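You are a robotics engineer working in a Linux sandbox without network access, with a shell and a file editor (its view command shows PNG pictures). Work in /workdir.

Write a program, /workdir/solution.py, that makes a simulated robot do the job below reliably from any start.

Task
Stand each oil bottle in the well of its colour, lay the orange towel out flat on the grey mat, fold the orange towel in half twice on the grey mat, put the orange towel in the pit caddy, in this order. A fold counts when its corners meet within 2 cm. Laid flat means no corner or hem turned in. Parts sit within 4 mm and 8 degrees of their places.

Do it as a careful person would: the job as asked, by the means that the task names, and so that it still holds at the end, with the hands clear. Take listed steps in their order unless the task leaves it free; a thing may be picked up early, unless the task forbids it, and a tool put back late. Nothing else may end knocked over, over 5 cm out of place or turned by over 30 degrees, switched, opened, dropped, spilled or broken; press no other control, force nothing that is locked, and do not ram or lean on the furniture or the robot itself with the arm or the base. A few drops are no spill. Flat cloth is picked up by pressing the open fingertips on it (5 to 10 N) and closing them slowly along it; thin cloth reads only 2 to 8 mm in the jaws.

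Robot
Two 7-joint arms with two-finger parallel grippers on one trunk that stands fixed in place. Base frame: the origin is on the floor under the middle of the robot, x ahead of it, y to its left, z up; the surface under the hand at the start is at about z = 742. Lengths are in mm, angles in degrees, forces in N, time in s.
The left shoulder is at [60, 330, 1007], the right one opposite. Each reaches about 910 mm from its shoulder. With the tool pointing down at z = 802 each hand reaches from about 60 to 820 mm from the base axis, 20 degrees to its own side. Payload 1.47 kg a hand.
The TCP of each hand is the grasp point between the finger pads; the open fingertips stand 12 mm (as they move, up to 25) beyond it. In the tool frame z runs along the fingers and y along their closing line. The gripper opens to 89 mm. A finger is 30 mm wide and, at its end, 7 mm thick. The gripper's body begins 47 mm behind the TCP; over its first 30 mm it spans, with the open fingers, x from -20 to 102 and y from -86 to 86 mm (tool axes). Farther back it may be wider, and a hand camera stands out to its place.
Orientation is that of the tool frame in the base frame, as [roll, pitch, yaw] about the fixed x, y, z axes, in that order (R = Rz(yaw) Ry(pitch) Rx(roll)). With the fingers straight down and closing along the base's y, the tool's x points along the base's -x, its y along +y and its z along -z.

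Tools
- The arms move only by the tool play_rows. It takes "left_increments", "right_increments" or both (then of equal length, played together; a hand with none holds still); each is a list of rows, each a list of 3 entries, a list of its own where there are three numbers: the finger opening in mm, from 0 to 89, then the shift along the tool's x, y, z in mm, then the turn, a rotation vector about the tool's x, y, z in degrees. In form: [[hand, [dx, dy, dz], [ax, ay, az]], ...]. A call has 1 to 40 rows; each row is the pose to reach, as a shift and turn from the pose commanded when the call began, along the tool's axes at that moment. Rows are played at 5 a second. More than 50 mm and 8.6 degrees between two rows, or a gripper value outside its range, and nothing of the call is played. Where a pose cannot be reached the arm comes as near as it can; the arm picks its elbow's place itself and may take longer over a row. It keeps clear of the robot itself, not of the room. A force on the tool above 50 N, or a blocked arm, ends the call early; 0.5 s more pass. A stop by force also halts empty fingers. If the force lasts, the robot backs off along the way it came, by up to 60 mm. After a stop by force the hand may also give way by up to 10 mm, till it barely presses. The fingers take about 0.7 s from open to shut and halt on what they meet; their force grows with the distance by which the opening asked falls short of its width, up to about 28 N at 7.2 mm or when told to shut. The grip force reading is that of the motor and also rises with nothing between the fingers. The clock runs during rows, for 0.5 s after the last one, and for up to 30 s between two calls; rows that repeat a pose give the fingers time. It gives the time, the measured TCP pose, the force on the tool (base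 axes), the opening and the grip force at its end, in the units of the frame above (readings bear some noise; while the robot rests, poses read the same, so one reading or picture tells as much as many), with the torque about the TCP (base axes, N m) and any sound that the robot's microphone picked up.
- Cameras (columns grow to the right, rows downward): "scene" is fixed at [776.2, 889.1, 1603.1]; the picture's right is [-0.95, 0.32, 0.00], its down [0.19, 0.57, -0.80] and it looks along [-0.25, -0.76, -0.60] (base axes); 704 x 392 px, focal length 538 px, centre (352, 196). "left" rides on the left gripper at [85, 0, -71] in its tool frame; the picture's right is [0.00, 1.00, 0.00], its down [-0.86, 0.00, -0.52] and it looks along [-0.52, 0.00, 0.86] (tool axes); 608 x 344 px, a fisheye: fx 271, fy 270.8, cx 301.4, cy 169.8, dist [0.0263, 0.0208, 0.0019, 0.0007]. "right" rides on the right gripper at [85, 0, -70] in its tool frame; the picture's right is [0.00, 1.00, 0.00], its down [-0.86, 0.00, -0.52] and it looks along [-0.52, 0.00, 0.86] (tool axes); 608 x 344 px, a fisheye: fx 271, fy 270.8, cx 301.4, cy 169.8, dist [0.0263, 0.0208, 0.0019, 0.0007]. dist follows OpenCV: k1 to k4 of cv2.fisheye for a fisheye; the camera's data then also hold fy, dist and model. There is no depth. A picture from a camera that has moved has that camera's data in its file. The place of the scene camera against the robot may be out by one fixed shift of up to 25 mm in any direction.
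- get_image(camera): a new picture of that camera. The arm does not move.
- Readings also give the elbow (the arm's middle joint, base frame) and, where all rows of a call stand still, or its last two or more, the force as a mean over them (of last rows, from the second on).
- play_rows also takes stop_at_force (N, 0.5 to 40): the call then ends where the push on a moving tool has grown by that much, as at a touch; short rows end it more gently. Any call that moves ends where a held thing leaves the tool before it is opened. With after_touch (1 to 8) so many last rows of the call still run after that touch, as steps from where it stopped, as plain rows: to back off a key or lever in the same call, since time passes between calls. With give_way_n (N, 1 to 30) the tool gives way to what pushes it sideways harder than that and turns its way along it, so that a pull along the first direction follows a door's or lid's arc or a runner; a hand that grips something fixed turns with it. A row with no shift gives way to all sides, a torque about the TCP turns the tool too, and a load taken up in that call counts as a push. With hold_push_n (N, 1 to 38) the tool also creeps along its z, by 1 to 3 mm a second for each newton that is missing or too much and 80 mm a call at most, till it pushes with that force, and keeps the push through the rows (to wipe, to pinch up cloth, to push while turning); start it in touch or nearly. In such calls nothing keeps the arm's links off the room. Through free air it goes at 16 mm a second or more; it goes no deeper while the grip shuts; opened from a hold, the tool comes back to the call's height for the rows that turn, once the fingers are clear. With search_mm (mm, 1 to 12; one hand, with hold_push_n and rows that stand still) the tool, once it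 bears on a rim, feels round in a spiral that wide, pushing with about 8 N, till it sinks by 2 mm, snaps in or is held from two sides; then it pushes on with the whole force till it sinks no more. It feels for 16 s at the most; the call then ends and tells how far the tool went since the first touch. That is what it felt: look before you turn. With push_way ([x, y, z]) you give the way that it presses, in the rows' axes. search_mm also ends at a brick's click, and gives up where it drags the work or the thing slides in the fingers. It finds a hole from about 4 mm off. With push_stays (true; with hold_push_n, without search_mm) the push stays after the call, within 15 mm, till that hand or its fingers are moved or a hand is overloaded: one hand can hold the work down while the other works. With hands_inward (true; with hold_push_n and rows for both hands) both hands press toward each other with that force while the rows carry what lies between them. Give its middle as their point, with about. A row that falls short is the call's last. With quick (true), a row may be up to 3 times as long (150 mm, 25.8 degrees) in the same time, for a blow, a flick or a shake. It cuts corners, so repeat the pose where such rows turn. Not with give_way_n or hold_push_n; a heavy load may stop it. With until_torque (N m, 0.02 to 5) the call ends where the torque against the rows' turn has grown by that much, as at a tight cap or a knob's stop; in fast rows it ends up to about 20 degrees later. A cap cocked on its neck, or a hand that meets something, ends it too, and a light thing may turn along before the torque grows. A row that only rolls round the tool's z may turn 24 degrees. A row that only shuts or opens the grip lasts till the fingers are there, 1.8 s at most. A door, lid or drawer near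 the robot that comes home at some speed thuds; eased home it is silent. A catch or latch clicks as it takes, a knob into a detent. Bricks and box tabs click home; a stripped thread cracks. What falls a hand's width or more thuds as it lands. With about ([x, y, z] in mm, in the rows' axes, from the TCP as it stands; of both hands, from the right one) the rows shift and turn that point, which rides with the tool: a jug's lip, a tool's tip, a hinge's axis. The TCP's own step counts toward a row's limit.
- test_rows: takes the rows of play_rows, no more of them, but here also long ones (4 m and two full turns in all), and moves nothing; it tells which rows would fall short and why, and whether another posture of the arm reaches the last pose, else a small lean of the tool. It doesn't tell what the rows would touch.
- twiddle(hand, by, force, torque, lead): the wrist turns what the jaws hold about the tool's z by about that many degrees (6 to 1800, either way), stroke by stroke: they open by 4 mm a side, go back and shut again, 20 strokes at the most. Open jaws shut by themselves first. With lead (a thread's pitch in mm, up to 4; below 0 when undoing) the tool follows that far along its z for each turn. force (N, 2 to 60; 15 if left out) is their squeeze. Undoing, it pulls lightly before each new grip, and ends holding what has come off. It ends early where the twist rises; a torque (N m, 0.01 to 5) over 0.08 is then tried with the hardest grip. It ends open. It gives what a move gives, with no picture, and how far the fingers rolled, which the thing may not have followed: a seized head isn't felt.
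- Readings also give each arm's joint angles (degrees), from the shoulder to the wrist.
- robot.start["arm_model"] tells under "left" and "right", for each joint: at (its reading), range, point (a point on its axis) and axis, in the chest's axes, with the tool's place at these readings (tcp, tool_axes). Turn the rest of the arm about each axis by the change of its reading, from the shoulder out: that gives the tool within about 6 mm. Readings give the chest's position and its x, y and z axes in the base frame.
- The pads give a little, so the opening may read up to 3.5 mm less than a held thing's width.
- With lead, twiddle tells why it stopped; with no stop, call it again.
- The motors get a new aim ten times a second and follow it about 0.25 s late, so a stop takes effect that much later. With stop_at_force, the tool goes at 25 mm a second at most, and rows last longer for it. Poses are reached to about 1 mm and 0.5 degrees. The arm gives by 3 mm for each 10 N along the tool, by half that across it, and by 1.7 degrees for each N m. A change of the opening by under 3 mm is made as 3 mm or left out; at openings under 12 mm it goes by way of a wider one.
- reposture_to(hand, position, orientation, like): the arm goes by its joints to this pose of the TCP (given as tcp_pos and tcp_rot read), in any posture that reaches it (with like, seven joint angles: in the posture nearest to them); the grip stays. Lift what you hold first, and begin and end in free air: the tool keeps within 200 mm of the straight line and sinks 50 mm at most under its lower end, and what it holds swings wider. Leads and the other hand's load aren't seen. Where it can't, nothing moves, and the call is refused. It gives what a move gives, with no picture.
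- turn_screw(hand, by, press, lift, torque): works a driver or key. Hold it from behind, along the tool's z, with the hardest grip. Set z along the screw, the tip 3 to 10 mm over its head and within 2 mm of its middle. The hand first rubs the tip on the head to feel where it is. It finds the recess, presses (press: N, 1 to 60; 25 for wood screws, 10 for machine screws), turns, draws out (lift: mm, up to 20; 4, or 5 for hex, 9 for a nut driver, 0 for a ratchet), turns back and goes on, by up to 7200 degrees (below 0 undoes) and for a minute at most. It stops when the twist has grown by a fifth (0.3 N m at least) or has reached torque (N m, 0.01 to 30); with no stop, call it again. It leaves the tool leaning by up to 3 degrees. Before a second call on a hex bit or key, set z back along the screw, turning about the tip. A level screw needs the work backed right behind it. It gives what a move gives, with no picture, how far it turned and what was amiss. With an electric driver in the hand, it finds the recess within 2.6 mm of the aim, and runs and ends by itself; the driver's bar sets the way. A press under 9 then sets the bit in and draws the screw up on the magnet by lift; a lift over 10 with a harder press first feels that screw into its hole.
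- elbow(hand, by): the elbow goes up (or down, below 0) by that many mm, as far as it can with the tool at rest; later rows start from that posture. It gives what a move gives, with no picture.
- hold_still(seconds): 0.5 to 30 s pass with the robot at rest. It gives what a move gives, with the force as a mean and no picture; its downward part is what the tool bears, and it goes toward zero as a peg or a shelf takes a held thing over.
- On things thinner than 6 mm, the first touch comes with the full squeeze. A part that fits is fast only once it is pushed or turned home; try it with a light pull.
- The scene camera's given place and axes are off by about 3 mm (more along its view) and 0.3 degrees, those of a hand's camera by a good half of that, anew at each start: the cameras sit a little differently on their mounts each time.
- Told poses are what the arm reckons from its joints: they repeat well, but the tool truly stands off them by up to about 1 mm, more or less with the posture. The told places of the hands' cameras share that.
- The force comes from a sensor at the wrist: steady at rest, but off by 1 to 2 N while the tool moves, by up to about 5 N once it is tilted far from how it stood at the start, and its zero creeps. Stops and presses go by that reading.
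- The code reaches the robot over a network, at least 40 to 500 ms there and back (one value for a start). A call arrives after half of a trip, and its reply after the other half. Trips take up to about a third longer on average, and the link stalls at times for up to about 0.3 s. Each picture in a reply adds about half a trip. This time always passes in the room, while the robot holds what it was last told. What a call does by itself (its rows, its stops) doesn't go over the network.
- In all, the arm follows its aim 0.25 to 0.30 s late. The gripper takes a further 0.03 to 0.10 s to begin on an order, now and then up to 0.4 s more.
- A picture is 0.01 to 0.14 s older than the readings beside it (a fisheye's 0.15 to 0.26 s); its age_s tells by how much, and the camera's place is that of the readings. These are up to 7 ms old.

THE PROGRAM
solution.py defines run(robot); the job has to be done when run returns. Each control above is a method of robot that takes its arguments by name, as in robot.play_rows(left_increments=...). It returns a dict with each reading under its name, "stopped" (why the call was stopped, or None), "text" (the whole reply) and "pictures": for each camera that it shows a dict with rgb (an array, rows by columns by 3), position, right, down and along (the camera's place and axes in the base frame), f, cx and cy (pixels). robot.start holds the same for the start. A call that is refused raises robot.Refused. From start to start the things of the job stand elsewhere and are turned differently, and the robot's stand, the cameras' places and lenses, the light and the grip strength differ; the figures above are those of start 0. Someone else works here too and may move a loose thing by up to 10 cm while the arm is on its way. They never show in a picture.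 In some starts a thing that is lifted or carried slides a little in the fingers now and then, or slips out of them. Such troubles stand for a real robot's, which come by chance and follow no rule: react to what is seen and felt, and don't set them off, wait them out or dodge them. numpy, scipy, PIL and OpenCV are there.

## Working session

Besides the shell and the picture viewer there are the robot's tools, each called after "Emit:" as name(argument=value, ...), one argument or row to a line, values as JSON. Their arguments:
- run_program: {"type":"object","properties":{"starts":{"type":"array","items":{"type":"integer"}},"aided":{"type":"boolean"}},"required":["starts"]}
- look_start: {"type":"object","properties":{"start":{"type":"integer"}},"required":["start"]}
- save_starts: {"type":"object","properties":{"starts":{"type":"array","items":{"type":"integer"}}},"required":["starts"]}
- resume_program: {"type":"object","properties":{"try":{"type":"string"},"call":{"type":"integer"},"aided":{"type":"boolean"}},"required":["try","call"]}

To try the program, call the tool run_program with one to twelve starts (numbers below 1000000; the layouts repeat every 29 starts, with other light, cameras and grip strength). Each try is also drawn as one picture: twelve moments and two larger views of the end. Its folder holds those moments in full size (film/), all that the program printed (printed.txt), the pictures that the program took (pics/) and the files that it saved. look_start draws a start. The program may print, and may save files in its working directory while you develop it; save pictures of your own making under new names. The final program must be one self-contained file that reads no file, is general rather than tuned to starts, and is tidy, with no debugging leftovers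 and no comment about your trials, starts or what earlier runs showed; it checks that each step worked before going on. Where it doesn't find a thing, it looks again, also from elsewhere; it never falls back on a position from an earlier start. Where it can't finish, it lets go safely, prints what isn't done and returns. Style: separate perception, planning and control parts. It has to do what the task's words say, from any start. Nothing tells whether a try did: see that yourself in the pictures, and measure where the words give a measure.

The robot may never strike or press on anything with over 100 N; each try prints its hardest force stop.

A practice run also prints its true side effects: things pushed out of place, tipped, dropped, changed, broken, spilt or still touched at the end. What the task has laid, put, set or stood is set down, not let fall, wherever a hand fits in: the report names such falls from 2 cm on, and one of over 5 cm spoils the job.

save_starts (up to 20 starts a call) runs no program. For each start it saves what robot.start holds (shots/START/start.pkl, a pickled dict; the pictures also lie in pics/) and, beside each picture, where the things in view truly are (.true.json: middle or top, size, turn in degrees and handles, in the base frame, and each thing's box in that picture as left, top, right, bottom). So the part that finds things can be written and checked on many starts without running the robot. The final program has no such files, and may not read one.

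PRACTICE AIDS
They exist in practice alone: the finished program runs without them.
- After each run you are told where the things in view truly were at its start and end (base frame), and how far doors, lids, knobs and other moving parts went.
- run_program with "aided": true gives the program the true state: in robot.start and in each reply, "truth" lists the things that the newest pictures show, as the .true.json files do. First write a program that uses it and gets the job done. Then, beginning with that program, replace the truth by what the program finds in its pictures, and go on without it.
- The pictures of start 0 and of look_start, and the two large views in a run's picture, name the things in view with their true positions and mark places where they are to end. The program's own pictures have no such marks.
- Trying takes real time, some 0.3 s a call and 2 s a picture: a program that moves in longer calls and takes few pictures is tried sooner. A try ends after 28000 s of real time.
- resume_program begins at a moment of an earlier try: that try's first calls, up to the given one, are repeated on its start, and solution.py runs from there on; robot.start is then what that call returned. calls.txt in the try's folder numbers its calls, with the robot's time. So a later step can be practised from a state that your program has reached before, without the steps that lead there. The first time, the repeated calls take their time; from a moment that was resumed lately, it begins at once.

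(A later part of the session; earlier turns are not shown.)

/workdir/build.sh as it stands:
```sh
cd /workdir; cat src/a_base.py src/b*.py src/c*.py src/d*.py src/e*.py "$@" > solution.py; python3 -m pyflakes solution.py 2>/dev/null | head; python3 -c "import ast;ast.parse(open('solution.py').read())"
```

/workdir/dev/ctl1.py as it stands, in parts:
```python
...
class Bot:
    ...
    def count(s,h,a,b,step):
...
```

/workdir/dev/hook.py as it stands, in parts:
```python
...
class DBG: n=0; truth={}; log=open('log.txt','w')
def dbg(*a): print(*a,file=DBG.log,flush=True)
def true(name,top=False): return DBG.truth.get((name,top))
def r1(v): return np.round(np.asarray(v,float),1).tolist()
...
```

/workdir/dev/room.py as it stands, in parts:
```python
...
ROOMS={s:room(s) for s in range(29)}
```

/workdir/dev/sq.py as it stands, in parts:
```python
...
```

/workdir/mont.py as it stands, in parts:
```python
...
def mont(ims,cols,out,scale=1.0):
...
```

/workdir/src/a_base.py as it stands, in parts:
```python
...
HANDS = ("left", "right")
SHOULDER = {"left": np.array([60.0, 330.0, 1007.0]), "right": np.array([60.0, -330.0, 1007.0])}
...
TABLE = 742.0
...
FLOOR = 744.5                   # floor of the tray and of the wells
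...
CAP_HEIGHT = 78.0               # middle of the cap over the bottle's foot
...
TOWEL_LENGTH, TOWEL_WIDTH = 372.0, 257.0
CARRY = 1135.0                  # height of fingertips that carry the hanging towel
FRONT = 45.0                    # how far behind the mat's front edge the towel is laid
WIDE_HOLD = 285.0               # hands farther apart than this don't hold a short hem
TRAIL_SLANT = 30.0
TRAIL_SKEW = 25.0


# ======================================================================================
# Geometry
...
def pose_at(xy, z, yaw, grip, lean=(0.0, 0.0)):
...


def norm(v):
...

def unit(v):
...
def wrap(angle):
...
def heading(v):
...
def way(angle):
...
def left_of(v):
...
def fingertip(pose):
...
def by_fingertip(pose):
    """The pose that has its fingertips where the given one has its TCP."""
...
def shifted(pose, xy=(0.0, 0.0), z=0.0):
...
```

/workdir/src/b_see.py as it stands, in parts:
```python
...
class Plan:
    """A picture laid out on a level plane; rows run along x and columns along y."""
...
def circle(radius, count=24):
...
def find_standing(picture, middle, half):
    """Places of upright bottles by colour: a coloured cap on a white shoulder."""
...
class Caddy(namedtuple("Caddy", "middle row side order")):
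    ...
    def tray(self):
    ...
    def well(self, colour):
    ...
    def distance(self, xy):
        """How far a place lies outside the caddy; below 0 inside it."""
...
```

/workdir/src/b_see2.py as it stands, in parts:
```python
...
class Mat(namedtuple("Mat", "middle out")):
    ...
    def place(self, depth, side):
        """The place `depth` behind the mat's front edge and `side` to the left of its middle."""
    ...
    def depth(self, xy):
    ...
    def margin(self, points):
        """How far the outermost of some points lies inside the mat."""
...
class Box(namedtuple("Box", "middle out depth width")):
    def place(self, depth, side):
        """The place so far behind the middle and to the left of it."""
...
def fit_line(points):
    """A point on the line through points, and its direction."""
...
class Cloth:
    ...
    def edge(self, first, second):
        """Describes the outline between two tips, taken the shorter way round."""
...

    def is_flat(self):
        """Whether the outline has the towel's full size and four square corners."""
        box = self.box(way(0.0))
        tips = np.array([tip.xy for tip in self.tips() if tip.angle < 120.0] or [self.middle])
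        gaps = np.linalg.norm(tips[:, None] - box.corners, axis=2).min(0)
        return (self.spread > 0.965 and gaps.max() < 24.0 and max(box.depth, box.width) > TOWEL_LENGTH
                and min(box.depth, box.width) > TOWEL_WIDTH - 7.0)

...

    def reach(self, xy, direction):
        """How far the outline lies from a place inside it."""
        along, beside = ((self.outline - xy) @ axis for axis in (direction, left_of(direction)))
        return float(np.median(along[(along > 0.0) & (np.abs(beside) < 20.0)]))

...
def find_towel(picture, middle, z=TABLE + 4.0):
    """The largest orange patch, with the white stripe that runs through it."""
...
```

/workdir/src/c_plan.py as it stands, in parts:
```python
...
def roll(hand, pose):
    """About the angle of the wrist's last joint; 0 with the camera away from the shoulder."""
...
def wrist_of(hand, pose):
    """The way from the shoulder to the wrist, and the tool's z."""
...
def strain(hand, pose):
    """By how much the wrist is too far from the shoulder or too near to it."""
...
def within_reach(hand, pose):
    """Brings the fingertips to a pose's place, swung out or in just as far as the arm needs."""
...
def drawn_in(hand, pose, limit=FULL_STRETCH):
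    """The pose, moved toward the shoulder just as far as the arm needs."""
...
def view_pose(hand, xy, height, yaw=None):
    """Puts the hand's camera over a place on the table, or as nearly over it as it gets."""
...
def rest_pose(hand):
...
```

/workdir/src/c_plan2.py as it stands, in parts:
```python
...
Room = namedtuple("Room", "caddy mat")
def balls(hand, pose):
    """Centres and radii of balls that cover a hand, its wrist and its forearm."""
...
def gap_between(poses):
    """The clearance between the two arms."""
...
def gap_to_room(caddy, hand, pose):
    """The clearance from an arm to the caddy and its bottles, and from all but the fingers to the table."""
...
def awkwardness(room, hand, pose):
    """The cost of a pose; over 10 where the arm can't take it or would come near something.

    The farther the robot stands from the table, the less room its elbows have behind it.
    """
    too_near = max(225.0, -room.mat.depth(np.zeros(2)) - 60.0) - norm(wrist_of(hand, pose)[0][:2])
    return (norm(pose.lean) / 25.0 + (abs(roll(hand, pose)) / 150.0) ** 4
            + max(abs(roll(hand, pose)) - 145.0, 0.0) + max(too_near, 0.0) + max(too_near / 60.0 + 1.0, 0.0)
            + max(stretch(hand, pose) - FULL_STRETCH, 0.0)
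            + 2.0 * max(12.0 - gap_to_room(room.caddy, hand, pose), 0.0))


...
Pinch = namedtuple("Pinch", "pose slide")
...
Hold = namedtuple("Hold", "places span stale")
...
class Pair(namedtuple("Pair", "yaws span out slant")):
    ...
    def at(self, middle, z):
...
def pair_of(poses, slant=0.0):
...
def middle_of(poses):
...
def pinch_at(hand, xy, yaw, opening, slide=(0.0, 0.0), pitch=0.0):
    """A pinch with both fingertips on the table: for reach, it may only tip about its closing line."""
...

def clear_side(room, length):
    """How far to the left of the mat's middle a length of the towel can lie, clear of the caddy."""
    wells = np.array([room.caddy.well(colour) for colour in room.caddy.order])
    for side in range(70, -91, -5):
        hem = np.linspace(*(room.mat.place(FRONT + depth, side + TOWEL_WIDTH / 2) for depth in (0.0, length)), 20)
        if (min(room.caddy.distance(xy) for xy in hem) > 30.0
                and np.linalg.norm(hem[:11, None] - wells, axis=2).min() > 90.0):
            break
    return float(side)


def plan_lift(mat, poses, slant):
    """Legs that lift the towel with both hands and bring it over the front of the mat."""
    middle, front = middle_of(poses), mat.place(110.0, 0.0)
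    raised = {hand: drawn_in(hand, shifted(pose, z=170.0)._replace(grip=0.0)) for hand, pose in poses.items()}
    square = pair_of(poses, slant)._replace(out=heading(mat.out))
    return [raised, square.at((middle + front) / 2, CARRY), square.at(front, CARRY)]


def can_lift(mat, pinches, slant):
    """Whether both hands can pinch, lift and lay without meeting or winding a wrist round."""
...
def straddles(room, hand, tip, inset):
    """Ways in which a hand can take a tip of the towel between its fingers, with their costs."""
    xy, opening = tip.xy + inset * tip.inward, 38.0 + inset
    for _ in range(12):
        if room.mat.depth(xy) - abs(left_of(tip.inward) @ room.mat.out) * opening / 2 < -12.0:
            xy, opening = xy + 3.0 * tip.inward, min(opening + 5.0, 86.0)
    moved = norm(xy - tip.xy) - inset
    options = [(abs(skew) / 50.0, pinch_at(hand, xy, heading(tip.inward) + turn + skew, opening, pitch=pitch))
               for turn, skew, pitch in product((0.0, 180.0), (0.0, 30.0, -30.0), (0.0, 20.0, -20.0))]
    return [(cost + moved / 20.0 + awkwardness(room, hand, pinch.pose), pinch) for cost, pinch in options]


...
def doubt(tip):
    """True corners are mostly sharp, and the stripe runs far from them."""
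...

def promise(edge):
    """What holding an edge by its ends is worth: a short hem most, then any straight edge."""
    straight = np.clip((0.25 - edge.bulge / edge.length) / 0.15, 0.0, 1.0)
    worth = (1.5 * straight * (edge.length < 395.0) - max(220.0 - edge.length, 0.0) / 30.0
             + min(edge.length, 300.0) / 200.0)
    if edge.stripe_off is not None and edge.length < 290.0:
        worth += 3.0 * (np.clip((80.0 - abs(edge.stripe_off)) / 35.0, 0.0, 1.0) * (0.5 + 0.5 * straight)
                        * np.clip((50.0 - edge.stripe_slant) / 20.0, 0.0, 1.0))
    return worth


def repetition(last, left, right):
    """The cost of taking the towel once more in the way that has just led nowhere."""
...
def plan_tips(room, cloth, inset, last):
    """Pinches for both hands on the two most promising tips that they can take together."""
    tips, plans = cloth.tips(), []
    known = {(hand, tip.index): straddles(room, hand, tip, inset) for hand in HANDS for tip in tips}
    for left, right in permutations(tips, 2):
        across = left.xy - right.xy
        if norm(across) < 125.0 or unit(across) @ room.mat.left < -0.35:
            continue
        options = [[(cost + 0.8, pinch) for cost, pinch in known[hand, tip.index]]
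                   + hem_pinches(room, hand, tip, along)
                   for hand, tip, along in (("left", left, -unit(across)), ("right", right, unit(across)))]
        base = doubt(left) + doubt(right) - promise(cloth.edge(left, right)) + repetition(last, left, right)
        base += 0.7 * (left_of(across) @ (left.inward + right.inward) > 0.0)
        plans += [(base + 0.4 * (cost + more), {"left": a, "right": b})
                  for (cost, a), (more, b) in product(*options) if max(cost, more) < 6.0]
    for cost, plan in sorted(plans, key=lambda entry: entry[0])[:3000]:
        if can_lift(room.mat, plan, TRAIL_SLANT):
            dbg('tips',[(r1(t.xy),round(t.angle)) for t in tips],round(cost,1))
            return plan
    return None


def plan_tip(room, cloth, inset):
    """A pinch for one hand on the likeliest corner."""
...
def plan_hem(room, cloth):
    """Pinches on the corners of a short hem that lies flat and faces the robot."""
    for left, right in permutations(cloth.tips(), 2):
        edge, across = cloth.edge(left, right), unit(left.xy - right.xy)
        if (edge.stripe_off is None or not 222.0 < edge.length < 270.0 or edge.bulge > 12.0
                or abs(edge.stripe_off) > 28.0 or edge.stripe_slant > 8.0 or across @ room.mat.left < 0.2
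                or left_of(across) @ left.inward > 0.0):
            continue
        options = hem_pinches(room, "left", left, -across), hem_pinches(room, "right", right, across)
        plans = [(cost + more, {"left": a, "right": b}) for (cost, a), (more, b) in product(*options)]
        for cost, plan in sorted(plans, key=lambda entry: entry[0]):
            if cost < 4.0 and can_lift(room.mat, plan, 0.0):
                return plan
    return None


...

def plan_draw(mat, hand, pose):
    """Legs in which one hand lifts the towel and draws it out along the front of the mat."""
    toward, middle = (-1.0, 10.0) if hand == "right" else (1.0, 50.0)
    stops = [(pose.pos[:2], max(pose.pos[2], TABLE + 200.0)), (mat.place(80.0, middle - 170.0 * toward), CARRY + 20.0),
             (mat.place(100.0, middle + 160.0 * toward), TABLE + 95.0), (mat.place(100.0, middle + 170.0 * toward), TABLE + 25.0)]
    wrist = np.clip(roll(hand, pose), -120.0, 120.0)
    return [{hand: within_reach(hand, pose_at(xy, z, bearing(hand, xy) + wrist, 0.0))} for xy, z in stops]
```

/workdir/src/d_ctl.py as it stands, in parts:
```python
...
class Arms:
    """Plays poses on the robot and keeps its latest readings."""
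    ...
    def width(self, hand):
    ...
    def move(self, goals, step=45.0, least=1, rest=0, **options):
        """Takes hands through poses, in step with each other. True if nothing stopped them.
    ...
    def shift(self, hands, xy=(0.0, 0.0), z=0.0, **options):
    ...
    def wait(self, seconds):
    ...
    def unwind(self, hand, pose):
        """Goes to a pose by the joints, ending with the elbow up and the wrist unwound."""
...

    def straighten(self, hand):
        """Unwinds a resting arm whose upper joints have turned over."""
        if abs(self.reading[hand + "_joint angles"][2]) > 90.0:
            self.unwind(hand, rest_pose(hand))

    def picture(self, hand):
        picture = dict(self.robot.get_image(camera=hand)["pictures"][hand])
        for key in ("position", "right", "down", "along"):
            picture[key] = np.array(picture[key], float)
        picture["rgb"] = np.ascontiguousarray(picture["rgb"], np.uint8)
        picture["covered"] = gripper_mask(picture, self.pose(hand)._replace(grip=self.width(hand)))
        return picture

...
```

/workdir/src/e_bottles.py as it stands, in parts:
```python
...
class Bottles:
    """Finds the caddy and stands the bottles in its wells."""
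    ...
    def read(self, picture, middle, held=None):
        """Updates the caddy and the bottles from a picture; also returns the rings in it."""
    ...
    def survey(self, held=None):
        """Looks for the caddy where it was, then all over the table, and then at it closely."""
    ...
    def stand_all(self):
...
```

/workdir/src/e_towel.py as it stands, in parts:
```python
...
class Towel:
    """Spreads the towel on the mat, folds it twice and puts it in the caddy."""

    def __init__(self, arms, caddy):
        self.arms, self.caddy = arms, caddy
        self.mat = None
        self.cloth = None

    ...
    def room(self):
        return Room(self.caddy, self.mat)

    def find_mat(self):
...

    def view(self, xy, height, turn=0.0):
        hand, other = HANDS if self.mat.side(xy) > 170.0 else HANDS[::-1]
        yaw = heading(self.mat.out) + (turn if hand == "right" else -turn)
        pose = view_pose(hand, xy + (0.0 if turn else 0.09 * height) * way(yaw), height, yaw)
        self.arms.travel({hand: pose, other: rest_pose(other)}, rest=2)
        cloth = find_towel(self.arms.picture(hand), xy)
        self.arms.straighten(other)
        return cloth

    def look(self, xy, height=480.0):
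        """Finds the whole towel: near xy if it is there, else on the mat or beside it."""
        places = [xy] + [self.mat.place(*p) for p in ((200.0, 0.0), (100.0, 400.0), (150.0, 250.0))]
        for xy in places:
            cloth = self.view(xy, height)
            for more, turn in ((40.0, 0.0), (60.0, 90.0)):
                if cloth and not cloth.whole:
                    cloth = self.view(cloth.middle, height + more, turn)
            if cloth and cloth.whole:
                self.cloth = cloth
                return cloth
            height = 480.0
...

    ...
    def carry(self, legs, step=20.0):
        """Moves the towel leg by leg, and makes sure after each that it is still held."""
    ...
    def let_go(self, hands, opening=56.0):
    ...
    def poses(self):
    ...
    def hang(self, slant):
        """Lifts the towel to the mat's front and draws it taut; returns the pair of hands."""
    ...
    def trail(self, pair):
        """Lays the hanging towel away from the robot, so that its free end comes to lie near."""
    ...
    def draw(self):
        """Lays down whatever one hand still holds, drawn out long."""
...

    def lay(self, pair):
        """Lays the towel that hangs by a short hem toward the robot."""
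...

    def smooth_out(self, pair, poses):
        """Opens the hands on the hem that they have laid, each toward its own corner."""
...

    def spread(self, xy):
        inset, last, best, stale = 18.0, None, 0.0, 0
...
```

```bash
cd /workdir; python3 dev/sq.py 5 055 2:26-28,30 14:13-15 12:33 16:5-9 16:39-45; awk '/^pic 26 /,/^pic 28 /' runs/055_start2/log.txt | grep -h 'hold_push\|PINCH' | sed 's/ q\[[^]]*\] e\[[^]]*\]//g' | cut -c1-250;  awk '/^pic 13 /,/^pic 15 /' runs/055_start14/log.txt | grep -h 'hold_push\|PINCH' | sed 's/ q\[[^]]*\] e\[[^]]*\]//g' | cut -c1-250
```

```text
PINCH {'left': ([370.1, -127.8, 767.0], 352, [0.0, -0.0]), 'right': ([324.7, -443.1, 767.0], 352, [0.0, -0.0])}
   . 822.9 play l5 [370.0, -128.9, 767.7] F[-0.4, -0.7, 6.3] w42.1/1.4 r5 [325.3, -442.8, 801.0] F[-1.9, -0.2, 4.8] w42.1/0.3 {'hold_push_n': 7.0}  
   . 825.3 play l9 [368.4, -144.1, 769.2] F[0.6, 1.7, 7.6] w6.1/11.7 r9 [327.3, -426.9, 786.4] F[-0.6, -0.5, 0.5] w1.4/27.8 {'hold_push_n': 7.0}  
PINCH {'left': ([364.8, -140.5, 767.0], -118, [-0.0, -0.0]), 'right': ([315.4, -441.0, 767.0], 317, [0.0, -0.0])}
   . 847.5 play l5 [365.9, -142.2, 762.9] F[1.1, -0.5, 5.6] w64.8/1.5 r5 [315.7, -440.8, 797.0] F[-1.4, 0.0, 5.9] w64.1/1.5 {'hold_push_n': 7.0}  
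   . 850.3 play l9 [365.9, -143.3, 768.1] F[1.9, -1.6, 6.9] w5.0/27.7 r9 [315.7, -441.1, 791.1] F[-0.3, -0.9, 0.2] w0.0/22.6 {'hold_push_n': 7.0}  
PINCH {'left': ([329.2, -68.8, 767.0], -16, [0.0, -0.0]), 'right': ([408.7, -355.0, 767.0], 76, [0.0, 0.0])}
   . 509.5 play l5 [329.2, -69.5, 768.4] F[-1.1, 1.6, 6.7] w56.1/1.5 r5 [409.4, -354.6, 799.2] F[0.3, -0.2, 4.9] w56.1/0.6 {'hold_push_n': 7.0}  
   . 517.4 play l9 [329.6, -70.1, 772.3] F[-0.9, 0.9, 7.1] w7.6/7.6 r9 [408.9, -354.8, 800.9] F[0.0, -0.5, 7.0] w0.0/5.6 {'hold_push_n': 7.0}  
PINCH {'left': ([337.1, -64.5, 767.0], -14, [0.0, -0.0]), 'right': ([398.5, -343.6, 767.0], 15, [0.0, 0.0])}
   . 542.0 play l5 [338.4, -66.2, 766.6] F[-0.9, 1.1, 5.9] w63.6/1.4 r5 [399.2, -344.0, 801.1] F[-1.6, -0.4, 5.5] w42.4/0.3 {'hold_push_n': 7.0}  
   . 544.8 play l9 [338.4, -67.0, 772.5] F[-0.6, 0.0, 8.1] w8.4/21.1 r9 [394.4, -328.2, 798.9] F[0.2, -0.3, 0.7] w0.0/17.0 {'hold_push_n': 7.0}  
```

View /workdir/pics/m.png

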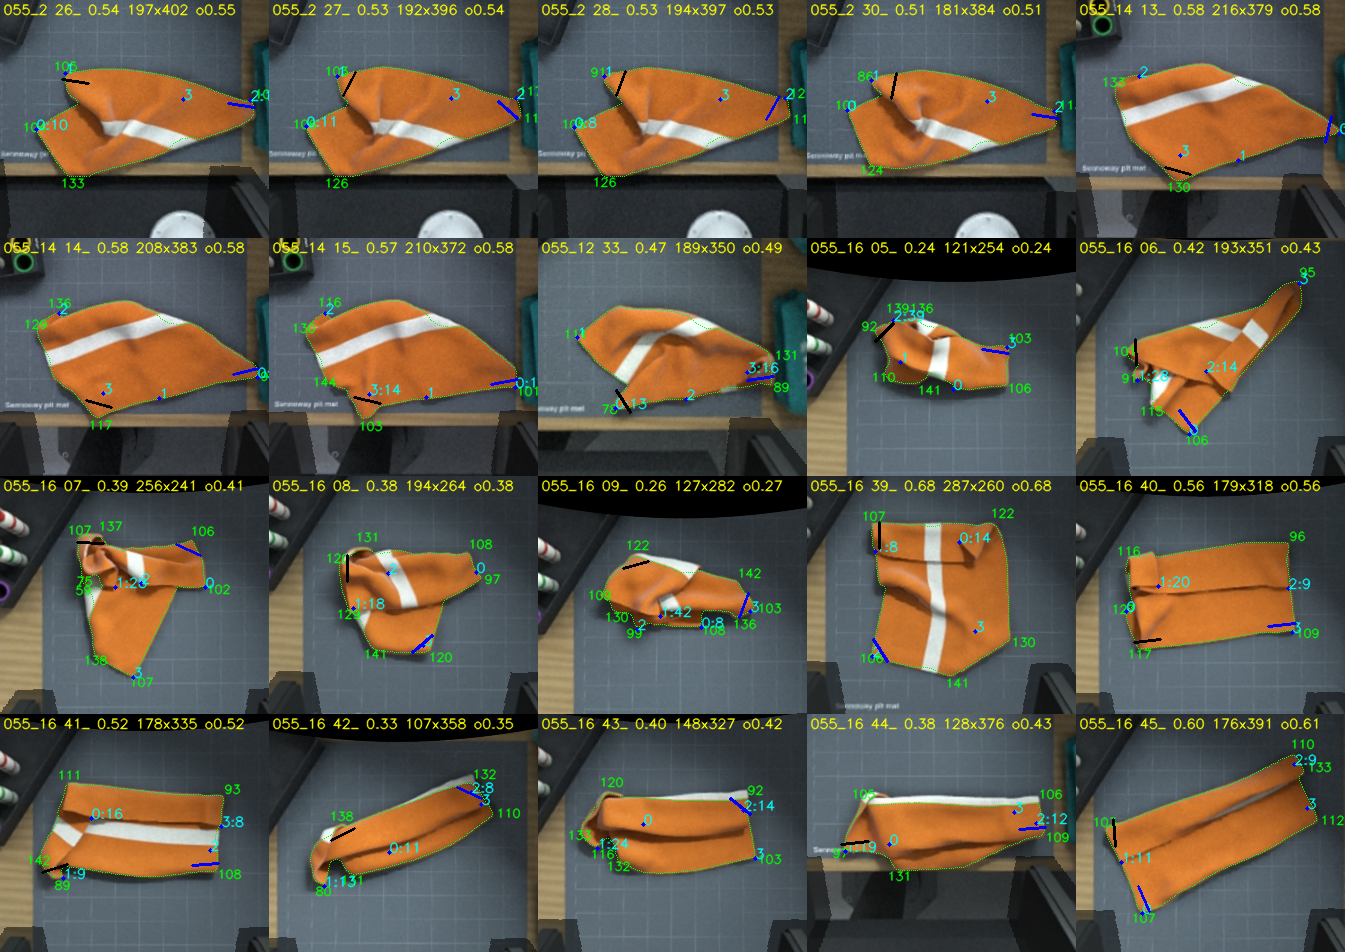

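```bash
cd /workdir; cp -r src src_bak1; python3 - <<'E'
import re
def sub(f,a,b,n=1):
    s=open(f).read(); assert s.count(a)>=1,(f,a); open(f,'w').write(s.replace(a,b) if n==0 else s.replace(a,b,n))
# constants
sub('src/a_base.py','''WIDE_HOLD = 285.0               # hands farther apart than this don't hold a short hem
''','''WIDE_HOLD = 285.0               # hands farther apart than this don't hold a short hem
DIAGONAL_HOLD = 348.0           # nor, beyond this, a long one
RIGHT_LIMIT = -260.0            # other things lie to the right of this, from the mat's middle
MARGIN = 3.0                    # the towel's outline looks this much larger than it is
PACKET = np.array([194.0, 136.0])       # the towel, folded twice
''')
# elbow
s=open('src/d_ctl.py').read()
a=s.index('    def straighten'); b=s.index('    def picture')
s=s[:a]+'''    def straighten(self, hand):
        """Unwinds an arm, in free air, whose elbow has wandered aside or whose joints have turned over."""
        pose = self.pose(hand)
        elbow = (self.reading[hand + "_elbow"] - SHOULDER[hand])[:2]
        aside = elbow @ left_of(unit(wrist_of(hand, pose)[0][:2]))
        if abs(aside) > 30.0 or abs(self.reading[hand + "_joint angles"][2]) > 60.0:
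            self.unwind(hand, pose)

'''+s[b:]
open('src/d_ctl.py','w').write(s)
# grain
sub('src/b_see2.py','''    def is_flat(self):''','''    def lengthwise(self, a, b):
        """How nearly (0 to 1) the stripe runs along the line between two places; 0 if it hardly shows."""
        if len(self.stripe) < 300:
            return 0.0
        middle, along = fit_line(self.stripe)
        spreads = ((self.stripe - middle) @ np.transpose([along, left_of(along)])).std(0)
        return float(along @ unit(a - b)) ** 2 if spreads[0] > max(30.0, 2.2 * spreads[1]) else 0.0

    def is_flat(self):''')
f='src/c_plan2.py'
sub(f,'''            + 2.0 * max(12.0 - gap_to_room(room.caddy, hand, pose), 0.0))''','''            + 2.0 * max(12.0 - gap_to_room(room.caddy, hand, pose), 0.0)
            + 2.0 * max(RIGHT_LIMIT + 16.0 - room.mat.side(balls(hand, pose)[0][:2, :2]).min(), 0.0))''')
s=open(f).read()
a=s.index('def clear_side'); b=s.index('def plan_lift')
s=s[:a]+'''def clear_side(room, front, length, width):
    """How far to the left of the mat's middle the towel can lie, clear of the caddy."""
    wells = np.array([room.caddy.well(colour) for colour in room.caddy.order])
    for side in np.arange(200.0 - width / 2, width / 2 - 240.0, -5.0):
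        hem = np.linspace(*(room.mat.place(front + depth, side + width / 2) for depth in (0.0, length)), 20)
        if (min(room.caddy.distance(xy) for xy in hem) > 30.0
                and np.linalg.norm(hem[:14, None] - wells, axis=2).min() > 90.0):
            break
    return float(side)


'''+s[b:]
s=s.replace('''        if room.mat.depth(xy) - abs(left_of(tip.inward) @ room.mat.out) * opening / 2 < -12.0:
            xy,''','''        fingers = xy + np.outer([-0.5, 0.5], opening * left_of(tip.inward))
        if room.mat.depth(fingers).min() < -12.0 or room.mat.side(fingers).min() < RIGHT_LIMIT + 20.0:
            xy,''')
s=s.replace('''def promise(edge):
    """What holding an edge by its ends is worth: a short hem most, then any straight edge."""
    straight = np.clip((0.25 - edge.bulge / edge.length) / 0.15, 0.0, 1.0)
    worth = (1.5 * straight * (edge.length < 395.0) - max(220.0 - edge.length, 0.0) / 30.0
             + min(edge.length, 300.0) / 200.0)
''','''def promise(edge, lengthwise):
    """What holding an edge by its ends is worth: a short hem most, part of a long hem least."""
    straight = np.clip((0.25 - edge.bulge / edge.length) / 0.15, 0.0, 1.0)
    worth = (1.5 * straight * (edge.length < 395.0) - max(220.0 - edge.length, 0.0) / 30.0
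             + min(edge.length, 300.0) / 200.0 - 2.0 * lengthwise * (edge.length < 330.0))
''')
s=s.replace('''        base = doubt(left) + doubt(right) - promise(cloth.edge(left, right)) + repetition(last, left, right)
''','''        base = (doubt(left) + doubt(right) + repetition(last, left, right)
                - promise(cloth.edge(left, right), cloth.lengthwise(left.xy, right.xy)))
''')
s=s.replace('''    """Pinches on the corners of a short hem that lies flat and faces the robot."""''','''    """Pinches on the corners of a short hem that lies flat and doesn't face away from the robot."""''')
s=s.replace('across @ room.mat.left < 0.2','across @ room.mat.left < -0.3')
s=s.replace('''            if cost < 4.0 and can_lift(room.mat, plan, 0.0):''','''            if cost < 6.0 and can_lift(room.mat, plan, 0.0):''')
s=s.replace('''def plan_draw(''','''def plan_lay(room, pair, length, width):
    """Legs that lay the towel flat toward the robot, and where its middle comes to lie."""
    front = FRONT if length > width else FRONT - 20.0
    side = clear_side(room, front, length, width)
    stops = ((length + 13.0, CARRY - TABLE), (length + 13.0, length - 2.0), (length - 69.0, length - 95.0),
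             (105.0, 93.0), (15.0, 19.0), (-10.0, 5.0))
    return ([pair.at(room.mat.place(front + depth, side), TABLE + z) for depth, z in stops],
            room.mat.place(front + length / 2, side))


def plan_draw(''')
s=s.replace('(-1.0, 10.0) if hand == "right"','(-1.0, 45.0) if hand == "right"')
open(f,'w').write(s)
E
cat > src/c_plan3.py <<'E'
# ----------------------------------------------------------------------- folding the towel

def lies_ready(room, cloth):
    """Whether the flat towel lies lengthwise on the mat, where the hands can fold it."""
    box = cloth.box(room.mat.out)
    return (box.depth > box.width and box.out @ room.mat.out > 0.97 and room.mat.margin(cloth.outline) > 3.0
            and plan_halving(room, cloth) is not None)


def plan_halving(room, cloth):
    """Pinches that raise a ridge across the middle of the flat towel.

    The ridge runs a little askew, which shifts the upper layer to the left. The inner layer
    gains on the outer one in the bend of the second fold; so half of that goes to each side.
    """
    box = cloth.box(room.mat.out)
    corners = cloth.corners(box)
    across = way(heading(3.0 * unit(corners[3] - corners[2]) + left_of(box.out)) + SKEW)
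    middle = corners.mean(0) + BIAS * box.out
    options = []
    for hand, side in zip(HANDS, (1.0, -1.0)):
        xy = middle + side * (cloth.reach(middle, side * across) - 22.0) * across
        pinches = (pinch_at(hand, xy, heading(across) + turn, 44.0) for turn in (0.0, 180.0))
        options.append([(awkwardness(room, hand, pinch.pose), pinch) for pinch in pinches])
    plans = [(cost + more, {"left": a, "right": b}) for (cost, a), (more, b) in product(*options)
             if max(cost, more) < 6.0 and gap_between({"left": a.pose, "right": b.pose}) > 18.0]
    return min(plans, key=lambda entry: entry[0])[1] if plans else None


def edge_pinch(xy, inward, opening, tilt, turn):
    """A pinch on all layers of an edge: the outer finger stands on the mat beside it and
    sweeps it up against the inner one, which stands on the cloth and stays where it is."""
    slide = (opening / 2 - 4.0) * inward
    return Pinch(by_fingertip(pose_at(xy + slide, TABLE, heading(inward) + turn, opening, tilt * inward)), slide)


def plan_turnover(corner, out):
    """The right hand's pinch on the doubled towel's right edge, which ends at `corner`, and its
    arc to the left edge. The arc comes down steeply, so that no drooping corner is dragged under."""
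    over = left_of(out)
    start = corner - 95.0 * out
    pinch = edge_pinch(start, over, 44.0, 12.0, -90.0)
    radius = TURNOVER / 2 - 2 * norm(pinch.slide)
    arc = ((-0.85 * radius, 0.55 * radius, 9.0), (-0.5 * radius, 0.95 * radius, 2.0),
           (0.0, 1.1 * radius + 8.0, -5.0), (0.55 * radius, 0.95 * radius + 14.0, -12.0),
           (0.92 * radius, 0.6 * radius + 20.0, -19.0), (radius + 6.0, 55.0, -22.0),
           (radius + 3.0, 38.0, -22.0), (radius, 26.0, -22.0))
    return pinch, [{"right": by_fingertip(pose_at(start + (TURNOVER / 2 + along) * over, TABLE + z,
                                                  pinch.pose.yaw, 0.0, lean * over))} for along, z, lean in arc]


def corner_pinch(room, corner, out):
    """The left hand's pinch on the packet's far left corner, where the towel's four corners lie."""
    pinches = (edge_pinch(corner, way(heading(out) - 135.0), 52.0, 14.0, turn) for turn in (90.0, -90.0))
    turn = heading(room.caddy.inward) - heading(out)

    def cost(pinch):
        stowed = pose_at(room.caddy.tray + 60.0 * room.caddy.inward, TABLE, pinch.pose.yaw + turn, 0.0)
        return awkwardness(room, "left", pinch.pose) + max(abs(roll("left", stowed)) - 125.0, 0.0) / 3.0

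    return min(pinches, key=cost)


def packet_side(room):
    """Where to lay the doubled towel, so that the hands have room to fold it again and to pick it up."""
    mat, far = room.mat, FRONT + PACKET[0]

    def cost(side):
        pinch, legs = plan_turnover(mat.place(far, side - TOWEL_WIDTH / 2), mat.out)
        corner = mat.place(far, side + TOWEL_WIDTH / 2 + 10.0)
        opened = shifted(legs[-1]["right"], 30.0 * mat.left)._replace(grip=50.0)
        taking = shifted(corner_pinch(room, corner, mat.out).pose, 12.0 * mat.left)
        return (awkwardness(room, "right", pinch.pose) + awkwardness(room, "right", opened)
                + awkwardness(room, "left", taking) + abs(side - 40.0) / 100.0)

    return min(np.arange(-90.0, clear_side(room, FRONT, PACKET[0] + 30.0, TOWEL_WIDTH + 20.0) + 1.0, 5.0), key=cost)


def plan_doubling(room, poses):
    """Legs that lift the ridge till both halves hang, and legs that lay them down together."""
    pair, side = pair_of(poses), packet_side(room)
    square = pair._replace(out=heading(room.mat.out))
    stops = ((200.0, 198.0), (160.0, 153.0), (100.0, 98.0), (20.0, 25.0), (0.0, 8.0))
    legs = [square.at(room.mat.place(FRONT + 15.0 + depth, side), TABLE + z) for depth, z in stops]
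    return [pair.at(middle_of(poses), TABLE + 208.0), legs[0]], legs[1:]


# ----------------------------------------------------------------------- stowing the towel

def along_diagonal(corner, out, turn, stops):
    """Legs of the left hand, which holds the packet's corner, over the diagonal that starts there."""
    inward = way(heading(out) - 135.0)
    diagonal = -unit(PACKET @ [out, left_of(out)])
    return [{"left": within_reach("left", pose_at(corner + 42.0 * inward + along * diagonal, TABLE + z,
                                                  heading(inward) + turn, 0.0, 14.0 * inward))} for along, z in stops]


def plan_raising(corner, out, turn):
    """Legs that peel the packet off the mat by its corner, till it hangs higher than the bottles."""
    return along_diagonal(corner, out, turn, ((20.0, 75.0), (70.0, 145.0), (135.0, 260.0), (135.0, 345.0)))


def plan_lowering(caddy, turn):
    """Legs that lay the hanging packet along the tray, with the hand ending away from the bottles."""
    corner = caddy.tray + (PACKET / 2 - INSET) @ [caddy.inward, left_of(caddy.inward)]
    return along_diagonal(corner, caddy.inward, turn, ((135.0, 345.0), (145.0, 255.0), (150.0, 217.0), (120.0, 177.0),
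                                                       (80.0, 118.0), (35.0, 65.0), (0.0, 28.0), (-20.0, 15.0)))
E
python3 - <<'E'
s=open('/workdir/src/e_towel.py').read()
s=s.replace('''    def __init__(self, arms, caddy):
        self.arms, self.caddy = arms, caddy
''','''    def __init__(self, arms, bottles):
        self.arms, self.bottles = arms, bottles
''').replace('Room(self.caddy, self.mat)','Room(self.bottles.caddy, self.mat)')
s=s.replace('''    def view(self, xy, height, turn=0.0):''','''    def view(self, xy, height, z, turn=0.0):''')
s=s.replace('''        cloth = find_towel(self.arms.picture(hand), xy)
        self.arms.straighten(other)
''','''        cloth = find_towel(self.arms.picture(hand), xy, z)
        for hand in HANDS:
            self.arms.straighten(hand)
''')
s=s.replace('def look(self, xy, height=480.0):','def look(self, xy, height=480.0, z=TABLE + 4.0):').replace('self.view(xy, height)','self.view(xy, height, z)').replace('self.view(cloth.middle, height + more, turn)','self.view(cloth.middle, height + more, z, turn)')
a=s.index('    def lay(self'); b=s.index('    def smooth_out')
s=s[:a]+'''    def lay(self, pair, length, width):
        """Lays the towel that hangs by a hem flat, toward the robot."""
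        legs, middle = plan_lay(self.room, pair, length, width)
        self.carry(legs[:1], step=30.0)
        self.arms.wait(1.0)
        self.carry(legs[1:])
        self.smooth_out(pair, legs[-1])
        return middle

'''+s[b:]
a=s.index('    def spread(')
s=s[:a]+'''    def put_down(self, hem, lengthwise, beyond):
        """Lifts what both hands have pinched and lays it down in the way that suits the hold."""
        pair = self.hang(0.0 if hem else TRAIL_SLANT)
        print('H' if hem else '', round(pair.span), end='')
        if pair.span < 140.0:
            return self.draw(), pair
        if hem and pair.span < 240.0:
            return self.lay(pair, TOWEL_LENGTH, TOWEL_WIDTH), pair
        if beyond and (215.0 if lengthwise else WIDE_HOLD) < pair.span < DIAGONAL_HOLD:
            print('W',end='')
            return self.lay(pair._replace(slant=10.0), TOWEL_WIDTH, TOWEL_LENGTH), pair
        return self.trail(pair), pair

    def spread(self, xy):
        inset, last, best, stale, hem = 18.0, None, 0.0, 0, None
        for turn in range(ROUNDS):
            cloth = self.look(xy)
            print(f'; [{DBG.n}] {cloth.spread:.2f}', end=' ')
            if cloth.is_flat() and lies_ready(self.room, cloth):
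                print('FLAT'); return True
            best, stale = (cloth.spread, 0) if cloth.spread > best + 0.05 else (best, stale + 1)
            hem = None if hem and cloth.spread < 0.8 else plan_hem(self.room, cloth)
            pinches = hem or stale < 5 and plan_tips(self.room, cloth, inset, last and last._replace(stale=stale))
            if not pinches:
                pinches, best = plan_tip(self.room, cloth, inset), 0.0
            oc = np.array(true('orange towel')['own_corners'])[:, :2]
            for h, p in pinches.items():
                d = np.linalg.norm(oc - p.pose.pos[:2], axis=1); print(d.argmin() if d.min() < 50 else 'x', end='h' if norm(p.slide) else '')
            dbg('PINCH', {h: (r1(p.pose.pos), round(p.pose.yaw), r1(p.pose.lean)) for h, p in pinches.items()})
            if not self.pinch(pinches):
                print(' missed', end='')
                xy, inset = cloth.middle, min(inset + 8.0, 42.0)
                continue
            inset = 18.0
            try:
                if len(pinches) == 1:
                    xy, last = self.draw(), None
                    continue
                left, right = (fingertip(pose)[:2] for pose in self.poses().values())
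                xy, pair = self.put_down(hem, cloth.lengthwise(left, right) > 0.7,
                                         left_of(right - left) @ (cloth.middle - left) > 0.0)
                last = Hold(np.array([fingertip(pose)[:2] for pose in self.poses().values()]), pair.span, 0)
            except Slipped:
                print('SLIP', end='')
                xy, last = self.draw(), None
        print(f'{self.look(xy).spread:.2f}', self.cloth.is_flat())

    def fold_across(self):
        """Lifts the towel by the middles of its long hems and lays it down doubled."""
        pinches = plan_halving(self.room, self.cloth)
        if not self.pinch(pinches):
            raise Slipped
        up, down = plan_doubling(self.room, self.poses())
        self.carry(up)
        self.arms.wait(1.0)
        self.carry(down, step=15.0)
        self.let_go(HANDS, 30.0)
        return middle_of(down[-1]) + TOWEL_LENGTH / 4 * self.mat.out

    def release(self, hand, aside, opening):
        """Opens the outer finger only, so that the edge which it held can fall flat, and lifts the hand."""
        self.arms.move({hand: shifted(self.arms.pose(hand), (opening / 2 - 6.0) * aside)._replace(grip=opening)},
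                       least=6, rest=2)

    def fold_along(self):
        """Turns the right edge of the doubled towel over onto the left one."""
        box = self.cloth.box(self.mat.out)
        near, far = self.cloth.corners(box)[1:3]
        out = unit(far - near)
        pinch, legs = plan_turnover(far + MARGIN * left_of(out), out)
        if not self.pinch({"right": pinch}, 12.0):
            raise Slipped
        print('w%.1f' % self.arms.width('right'), end=' ')
        self.carry(legs, step=12.0)
        self.release("right", left_of(out), 50.0)
        self.arms.shift(["right"], 10.0 * left_of(out), 40.0, step=12.0)
        self.arms.shift(["right"], z=100.0)
        return box.place(0.0, box.width / 4)

    def stow(self):
        """Takes the packet by its four corners and lays it in the tray."""
        corner, out = self.cloth.stack(self.mat.out)
        pinch = corner_pinch(self.room, corner, out)
        turn = wrap(pinch.pose.yaw - heading(pinch.slide))
        if not self.pinch({"left": pinch}, 12.0):
            raise Slipped
        print('w%.1f' % self.arms.width('left'), end=' ')
        self.carry(plan_raising(corner, out, turn), step=15.0)
        caddy = self.bottles.caddy
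        self.carry(plan_lowering(caddy, turn)[:1], step=20.0)
        self.arms.wait(1.0)
        self.arms.picture("left")
        self.carry(plan_lowering(caddy, turn)[1:], step=12.0)
        self.release("left", way(heading(caddy.inward) + 45.0), 38.0)
        self.arms.shift(["left"], z=50.0, step=12.0)
        self.arms.move({"left": drawn_in("left", shifted(self.arms.pose("left"), z=100.0))})
'''
open('/workdir/src/e_towel.py','w').write(s)
s=open('/workdir/src/b_see2.py').read()
s=s.replace('''    def reach(self, xy, direction):''','''    def stack(self, out):
        """The packet's outermost point toward its far left corner, and the direction of its long sides."""
        box = self.box(out)
        near_left, _, far_right, far_left = self.corners(box)
        out = unit(unit(far_left - near_left) + left_of(unit(far_right - far_left)) + box.out)
        outward = way(heading(out) + 45.0)
        corner = far_left - 5.0 * left_of(out)
        return corner + (((self.outline - corner) @ outward).max() - MARGIN) * outward, out

    def reach(self, xy, direction):''')
open('/workdir/src/b_see2.py','w').write(s)
E
cat > dev/e56.py <<'E'
ROUNDS=16; BIAS=1.; SKEW=-2.1; TURNOVER=238.; INSET=np.array([6.,8.]); REPEAT=3
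def cs(): return np.array(true('orange towel')['own_corners'],float)
def iv(v): return '(%s)'%','.join('%d'%round(x) for x in v)
def size(T,out=None):
    box=T.cloth.box(T.mat.out if out is None else out); return f'[{DBG.n}] {box.depth:.0f}x{box.width:.0f}'
def run(robot):
    A=Arms(robot)
    A.unwind('right',rest_pose('right')); A.unwind('left',rest_pose('left'))
    B=Bottles(A); B.stand_all(); print()
    T=Towel(A,B); T.find_mat(); xy=T.mat.place(100.,400.)
    import io,contextlib
    for k in range(REPEAT):
        buf=io.StringIO()
        with contextlib.redirect_stdout(buf): ok=T.spread(xy)
        dbg('SPREAD',buf.getvalue()); print('n%d'%buf.getvalue().count('['),end=' ')
        if not ok: print('not flat'); return
        c=cs(); o=sorted(range(4),key=lambda i:c[i,0]); a,d=sorted(o[:2],key=lambda i:-c[i,1]); b,cc=sorted(o[2:],key=lambda i:-c[i,1]); ids=[a,b,cc,d]
        def stack(out):
            c=cs()[ids]; e=(c[:,:2]-c[0,:2])@np.array([out,left_of(out)]).T; dbg('IDS',DBG.n,ids)
            return ' '.join(n+iv(v) for n,v in zip('BCD',e[1:]))+f" max {max(norm((a-b)[:2]) for a,b in combinations(c,2)):.0f}"
        try:
            T.look(T.fold_across(),330.,TABLE+6); c=cs()[ids][:,:2]; dbg('IDS',DBG.n,ids)
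            print(size(T),'BA',iv(c[1]-c[0]),'CD',iv(c[2]-c[3]),end=' ')
            xy=T.fold_along(); B.survey(); T.look(xy,260.,TABLE+12); print(size(T),stack(T.mat.out),end=' | ')
            if T.cloth.box(T.mat.out).width>170: xy=T.cloth.middle; print(); continue
            T.stow(); cad=B.caddy
            T.cloth=find_towel(A.look('left',view_pose('left',cad.tray,280.)),cad.tray,TABLE+14)
            print(size(T,cad.inward),stack(cad.inward),'A at',iv(np.array([cad.inward,left_of(cad.inward)])@(cs()[a,:2]-cad.tray)),'z',iv(cs()[ids,2]-742))
            if k==REPEAT-1: break
            p=min((pinch_at('left',cad.tray+[50,20]@np.array([cad.inward,left_of(cad.inward)]),heading(cad.inward)+t,36.) for t in (0,90,180,270)),key=lambda p:abs(roll('left',p.pose)))
            T.pinch({'left':p},4.); A.move({'left':within_reach('left',pose_at(cad.tray,1200.,p.pose.yaw,0.))},step=25.)
            xy=T.draw()
        except Slipped: print('slip'); xy=T.draw()
E
sh build.sh dev/e56.py dev/hook.py; cat > dev/chk_p.py <<'E'
import sys; sys.path.insert(0,'/workdir/dev')
from room import *
for s,room in ROOMS.items():
    m=room.mat; side=packet_side(room); far=FRONT+PACKET[0]
    pinch,legs=plan_turnover(m.place(far,side-128),m.out); corner=m.place(far,side+138); cp=corner_pinch(room,corner,m.out); turn=wrap(cp.pose.yaw-heading(cp.slide))
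    low=plan_lowering(room.caddy,turn); up=plan_raising(corner,m.out,turn); base=14*way(heading(room.caddy.inward)-135)
    print(s,'side',side,'awk %.1f %.1f %.1f'%(awkwardness(room,'right',pinch.pose),awkwardness(room,'right',legs[-1]['right']),awkwardness(room,'left',cp.pose)),'gap %.0f'%gap_to_room(room.caddy,'left',cp.pose),'roll',round(roll('left',cp.pose)),round(roll('left',low[0]['left'])),round(roll('left',low[-1]['left'])),'extra lean',[round(norm(l['left'].lean-base)) for l in low[::3]+low[-1:]],'strain',round(max(strain('left',l['left']) for l in low+up)),'across',clear_side(room,25,257,372),clear_side(room,45,372,257))
E
python3 dev/chk_p.py
```

```text
0 side 40.0 awk 0.5 0.9 0.6 gap 27 roll -1 -15 -26 extra lean [18, 6, 15, 18] strain 0 across 14.0 56.5
1 side 40.0 awk 0.5 0.9 0.6 gap 32 roll 2 -90 -88 extra lean [18, 6, 24, 27] strain 0 across 14.0 -58.5
2 side -55.0 awk 0.5 0.9 0.6 gap 19 roll 5 -132 -121 extra lean [0, 0, 0, 0] strain 0 across -51.0 -48.5
3 side 35.0 awk 0.5 0.9 0.6 gap 29 roll 2 -12 -24 extra lean [12, 0, 9, 9] strain 0 across 14.0 61.5
4 side -75.0 awk 0.5 0.9 0.6 gap 20 roll 0 -122 -112 extra lean [0, 0, 0, 0] strain 0 across -51.0 -38.5
5 side 40.0 awk 0.5 0.9 0.6 gap 39 roll -1 -22 -34 extra lean [0, 0, 0, 0] strain 0 across 14.0 71.5
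6 side -45.0 awk 0.5 0.9 0.6 gap 21 roll -6 -12 -24 extra lean [12, 0, 6, 9] strain 0 across -46.0 -28.5
7 side -65.0 awk 0.5 0.9 0.6 gap 20 roll 9 -87 -85 extra lean [0, 0, 0, 6] strain 0 across -51.0 -23.5
8 side 40.0 awk 0.5 0.9 0.6 gap 35 roll -1 -30 -39 extra lean [24, 12, 27, 33] strain 0 across 14.0 66.5
9 side 30.0 awk 0.5 0.9 0.6 gap 29 roll -15 -31 -40 extra lean [15, 3, 18, 21] strain 0 across 14.0 56.5
10 side -40.0 awk 0.5 0.9 0.6 gap 20 roll 1 -113 -105 extra lean [0, 0, 0, 3] strain 0 across -51.0 6.5
11 side 40.0 awk 0.5 0.9 0.6 gap 31 roll -10 -28 -36 extra lean [24, 12, 27, 30] strain 0 across 14.0 66.5
12 side 15.0 awk 0.5 0.9 0.6 gap 16 roll 4 -58 -62 extra lean [24, 12, 30, 36] strain 0 across -6.0 -63.5
13 side -45.0 awk 0.5 0.9 0.6 gap 20 roll -5 -111 -105 extra lean [18, 3, 21, 24] strain 0 across -51.0 1.5
14 side -75.0 awk 0.5 0.9 0.6 gap 25 roll -7 68 59 extra lean [0, 0, 0, 0] strain 0 across -51.0 -53.5
15 side -60.0 awk 0.5 0.9 0.6 gap 26 roll -4 -13 -25 extra lean [6, 0, 3, 3] strain 0 across -51.0 -48.5
16 side 40.0 awk 0.5 0.9 0.6 gap 33 roll -12 -60 -63 extra lean [24, 15, 33, 39] strain 0 across 14.0 21.5
17 side 35.0 awk 0.5 0.9 0.6 gap 27 roll -11 -30 -39 extra lean [21, 9, 21, 27] strain 0 across 14.0 61.5
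18 side 5.0 awk 0.5 0.9 0.6 gap 19 roll 1 144 155 extra lean [9, 0, 0, 0] strain 0 across -6.0 16.5
19 side -65.0 awk 0.5 0.9 0.6 gap 20 roll 11 -93 -90 extra lean [6, 0, 9, 15] strain 0 across -51.0 -18.5
20 side 40.0 awk 0.5 0.9 0.6 gap 39 roll -10 -33 -43 extra lean [0, 0, 0, 0] strain 0 across 14.0 71.5
21 side -40.0 awk 0.5 0.9 0.6 gap 20 roll -8 139 149 extra lean [9, 0, 0, 0] strain 0 across -51.0 -23.5
22 side 20.0 awk 0.5 0.9 0.6 gap 26 roll -10 -34 -43 extra lean [18, 3, 18, 21] strain 0 across 4.0 41.5
23 side 40.0 awk 0.5 0.9 0.6 gap 48 roll -10 -125 -116 extra lean [12, 0, 12, 15] strain 0 across 14.0 16.5
24 side 40.0 awk 0.5 0.9 0.6 gap 27 roll 2 -112 -105 extra lean [12, 0, 15, 18] strain 0 across 14.0 6.5
25 side 35.0 awk 0.5 0.9 0.6 gap 26 roll -4 -17 -28 extra lean [21, 9, 18, 21] strain 0 across 14.0 56.5
26 side -60.0 awk 0.5 0.9 0.6 gap 26 roll 2 52 41 extra lean [15, 0, 0, 0] strain 0 across -51.0 -43.5
27 side 40.0 awk 0.5 0.9 0.6 gap 33 roll 2 -21 -31 extra lean [15, 3, 15, 18] strain 0 across 14.0 61.5
28 side 40.0 awk 0.5 0.9 0.6 gap 21 roll -1 -30 -40 extra lean [9, 0, 6, 9] strain 0 across 14.0 56.5
```

```bash
cd /workdir; cat runs/044_start8/printed.txt | tail -5; grep -n '^survey\|^pic' runs/044_start8/log.txt | cut -c1-120 | head -8; cat > dev/cap.py <<'E'
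import sys,glob,pickle; sys.path.insert(0,'/workdir/dev')
from show import *
ims=[]
for f in sys.argv[1:]:
    d=pickle.load(open(glob.glob('/workdir/runs/'+f+'*')[0],'rb')); p=d['pic']
    c=[t for t in d['truth'] if t['name']=='pit caddy'][0]; xy=(c.get('centre') or c.get('top'))[:2]
    plan=Plan(p,xy,160.,FLOOR+CAP_HEIGHT,0.7); im=np.uint8(np.clip(plan.rgb[::-1,::-1,::-1]*400,0,255)).copy()
    for col,q in find_standing(p,xy,200.).items():
        k=(q-plan.origin)/plan.step; cv2.circle(im,(int(im.shape[1]-1-k[1]),int(im.shape[0]-1-k[0])),16,(255,255,255),1)
    ims.append(im)
mont(ims,3,'/workdir/pics/m.png',1)
E
ls runs/044_start8/v_* | tail -3; python3 dev/cap.py 044_start8/v_01 044_start8/v_02 044_start8/$(ls runs/044_start8 | grep '^v_' | tail -1 | cut -c1-4)
```

```text
    B=Bottles(A); B.stand_all(); print()
                  ~~~~~~~~~~~^^
  File "solution.py", line 1328, in stand_all
    raise GiveUp("not every bottle stands in its well")
<run_path>.GiveUp: not every bottle stands in its well
4:pic 1 left [[328, 154, 743], [415, 205, 757], [381, 230, 794], [320, 6, 751]] 0.27
6:pic 2 left [[328, 154, 743], [415, 205, 757], [381, 230, 794], [320, 6, 751]] 0.27
7:survey Caddy(middle=array([606.45814395,  98.75882694]), row=array([0.17689747, 0.98422928]), side=-1, order=('purple'
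10:pic 3 left [[328, 154, 743], [415, 205, 757], [381, 230, 794], [320, 6, 751]] 0.27
16:pic 4 left [[328, 154, 743], [415, 205, 757], [381, 230, 794], [320, 6, 751]] 0.27
19:pic 5 left [[328, 154, 743], [415, 205, 757], [381, 230, 794], [320, 6, 751]] 0.27
29:pic 6 left [[328, 154, 743], [415, 205, 757], [381, 230, 794], [320, 6, 751]] 0.27
35:pic 7 left [[328, 154, 743], [415, 205, 757], [381, 230, 794], [320, 6, 751]] 0.27
runs/044_start8/v_13_left.pkl
runs/044_start8/v_14_left.pkl
runs/044_start8/v_15_left.pkl
```

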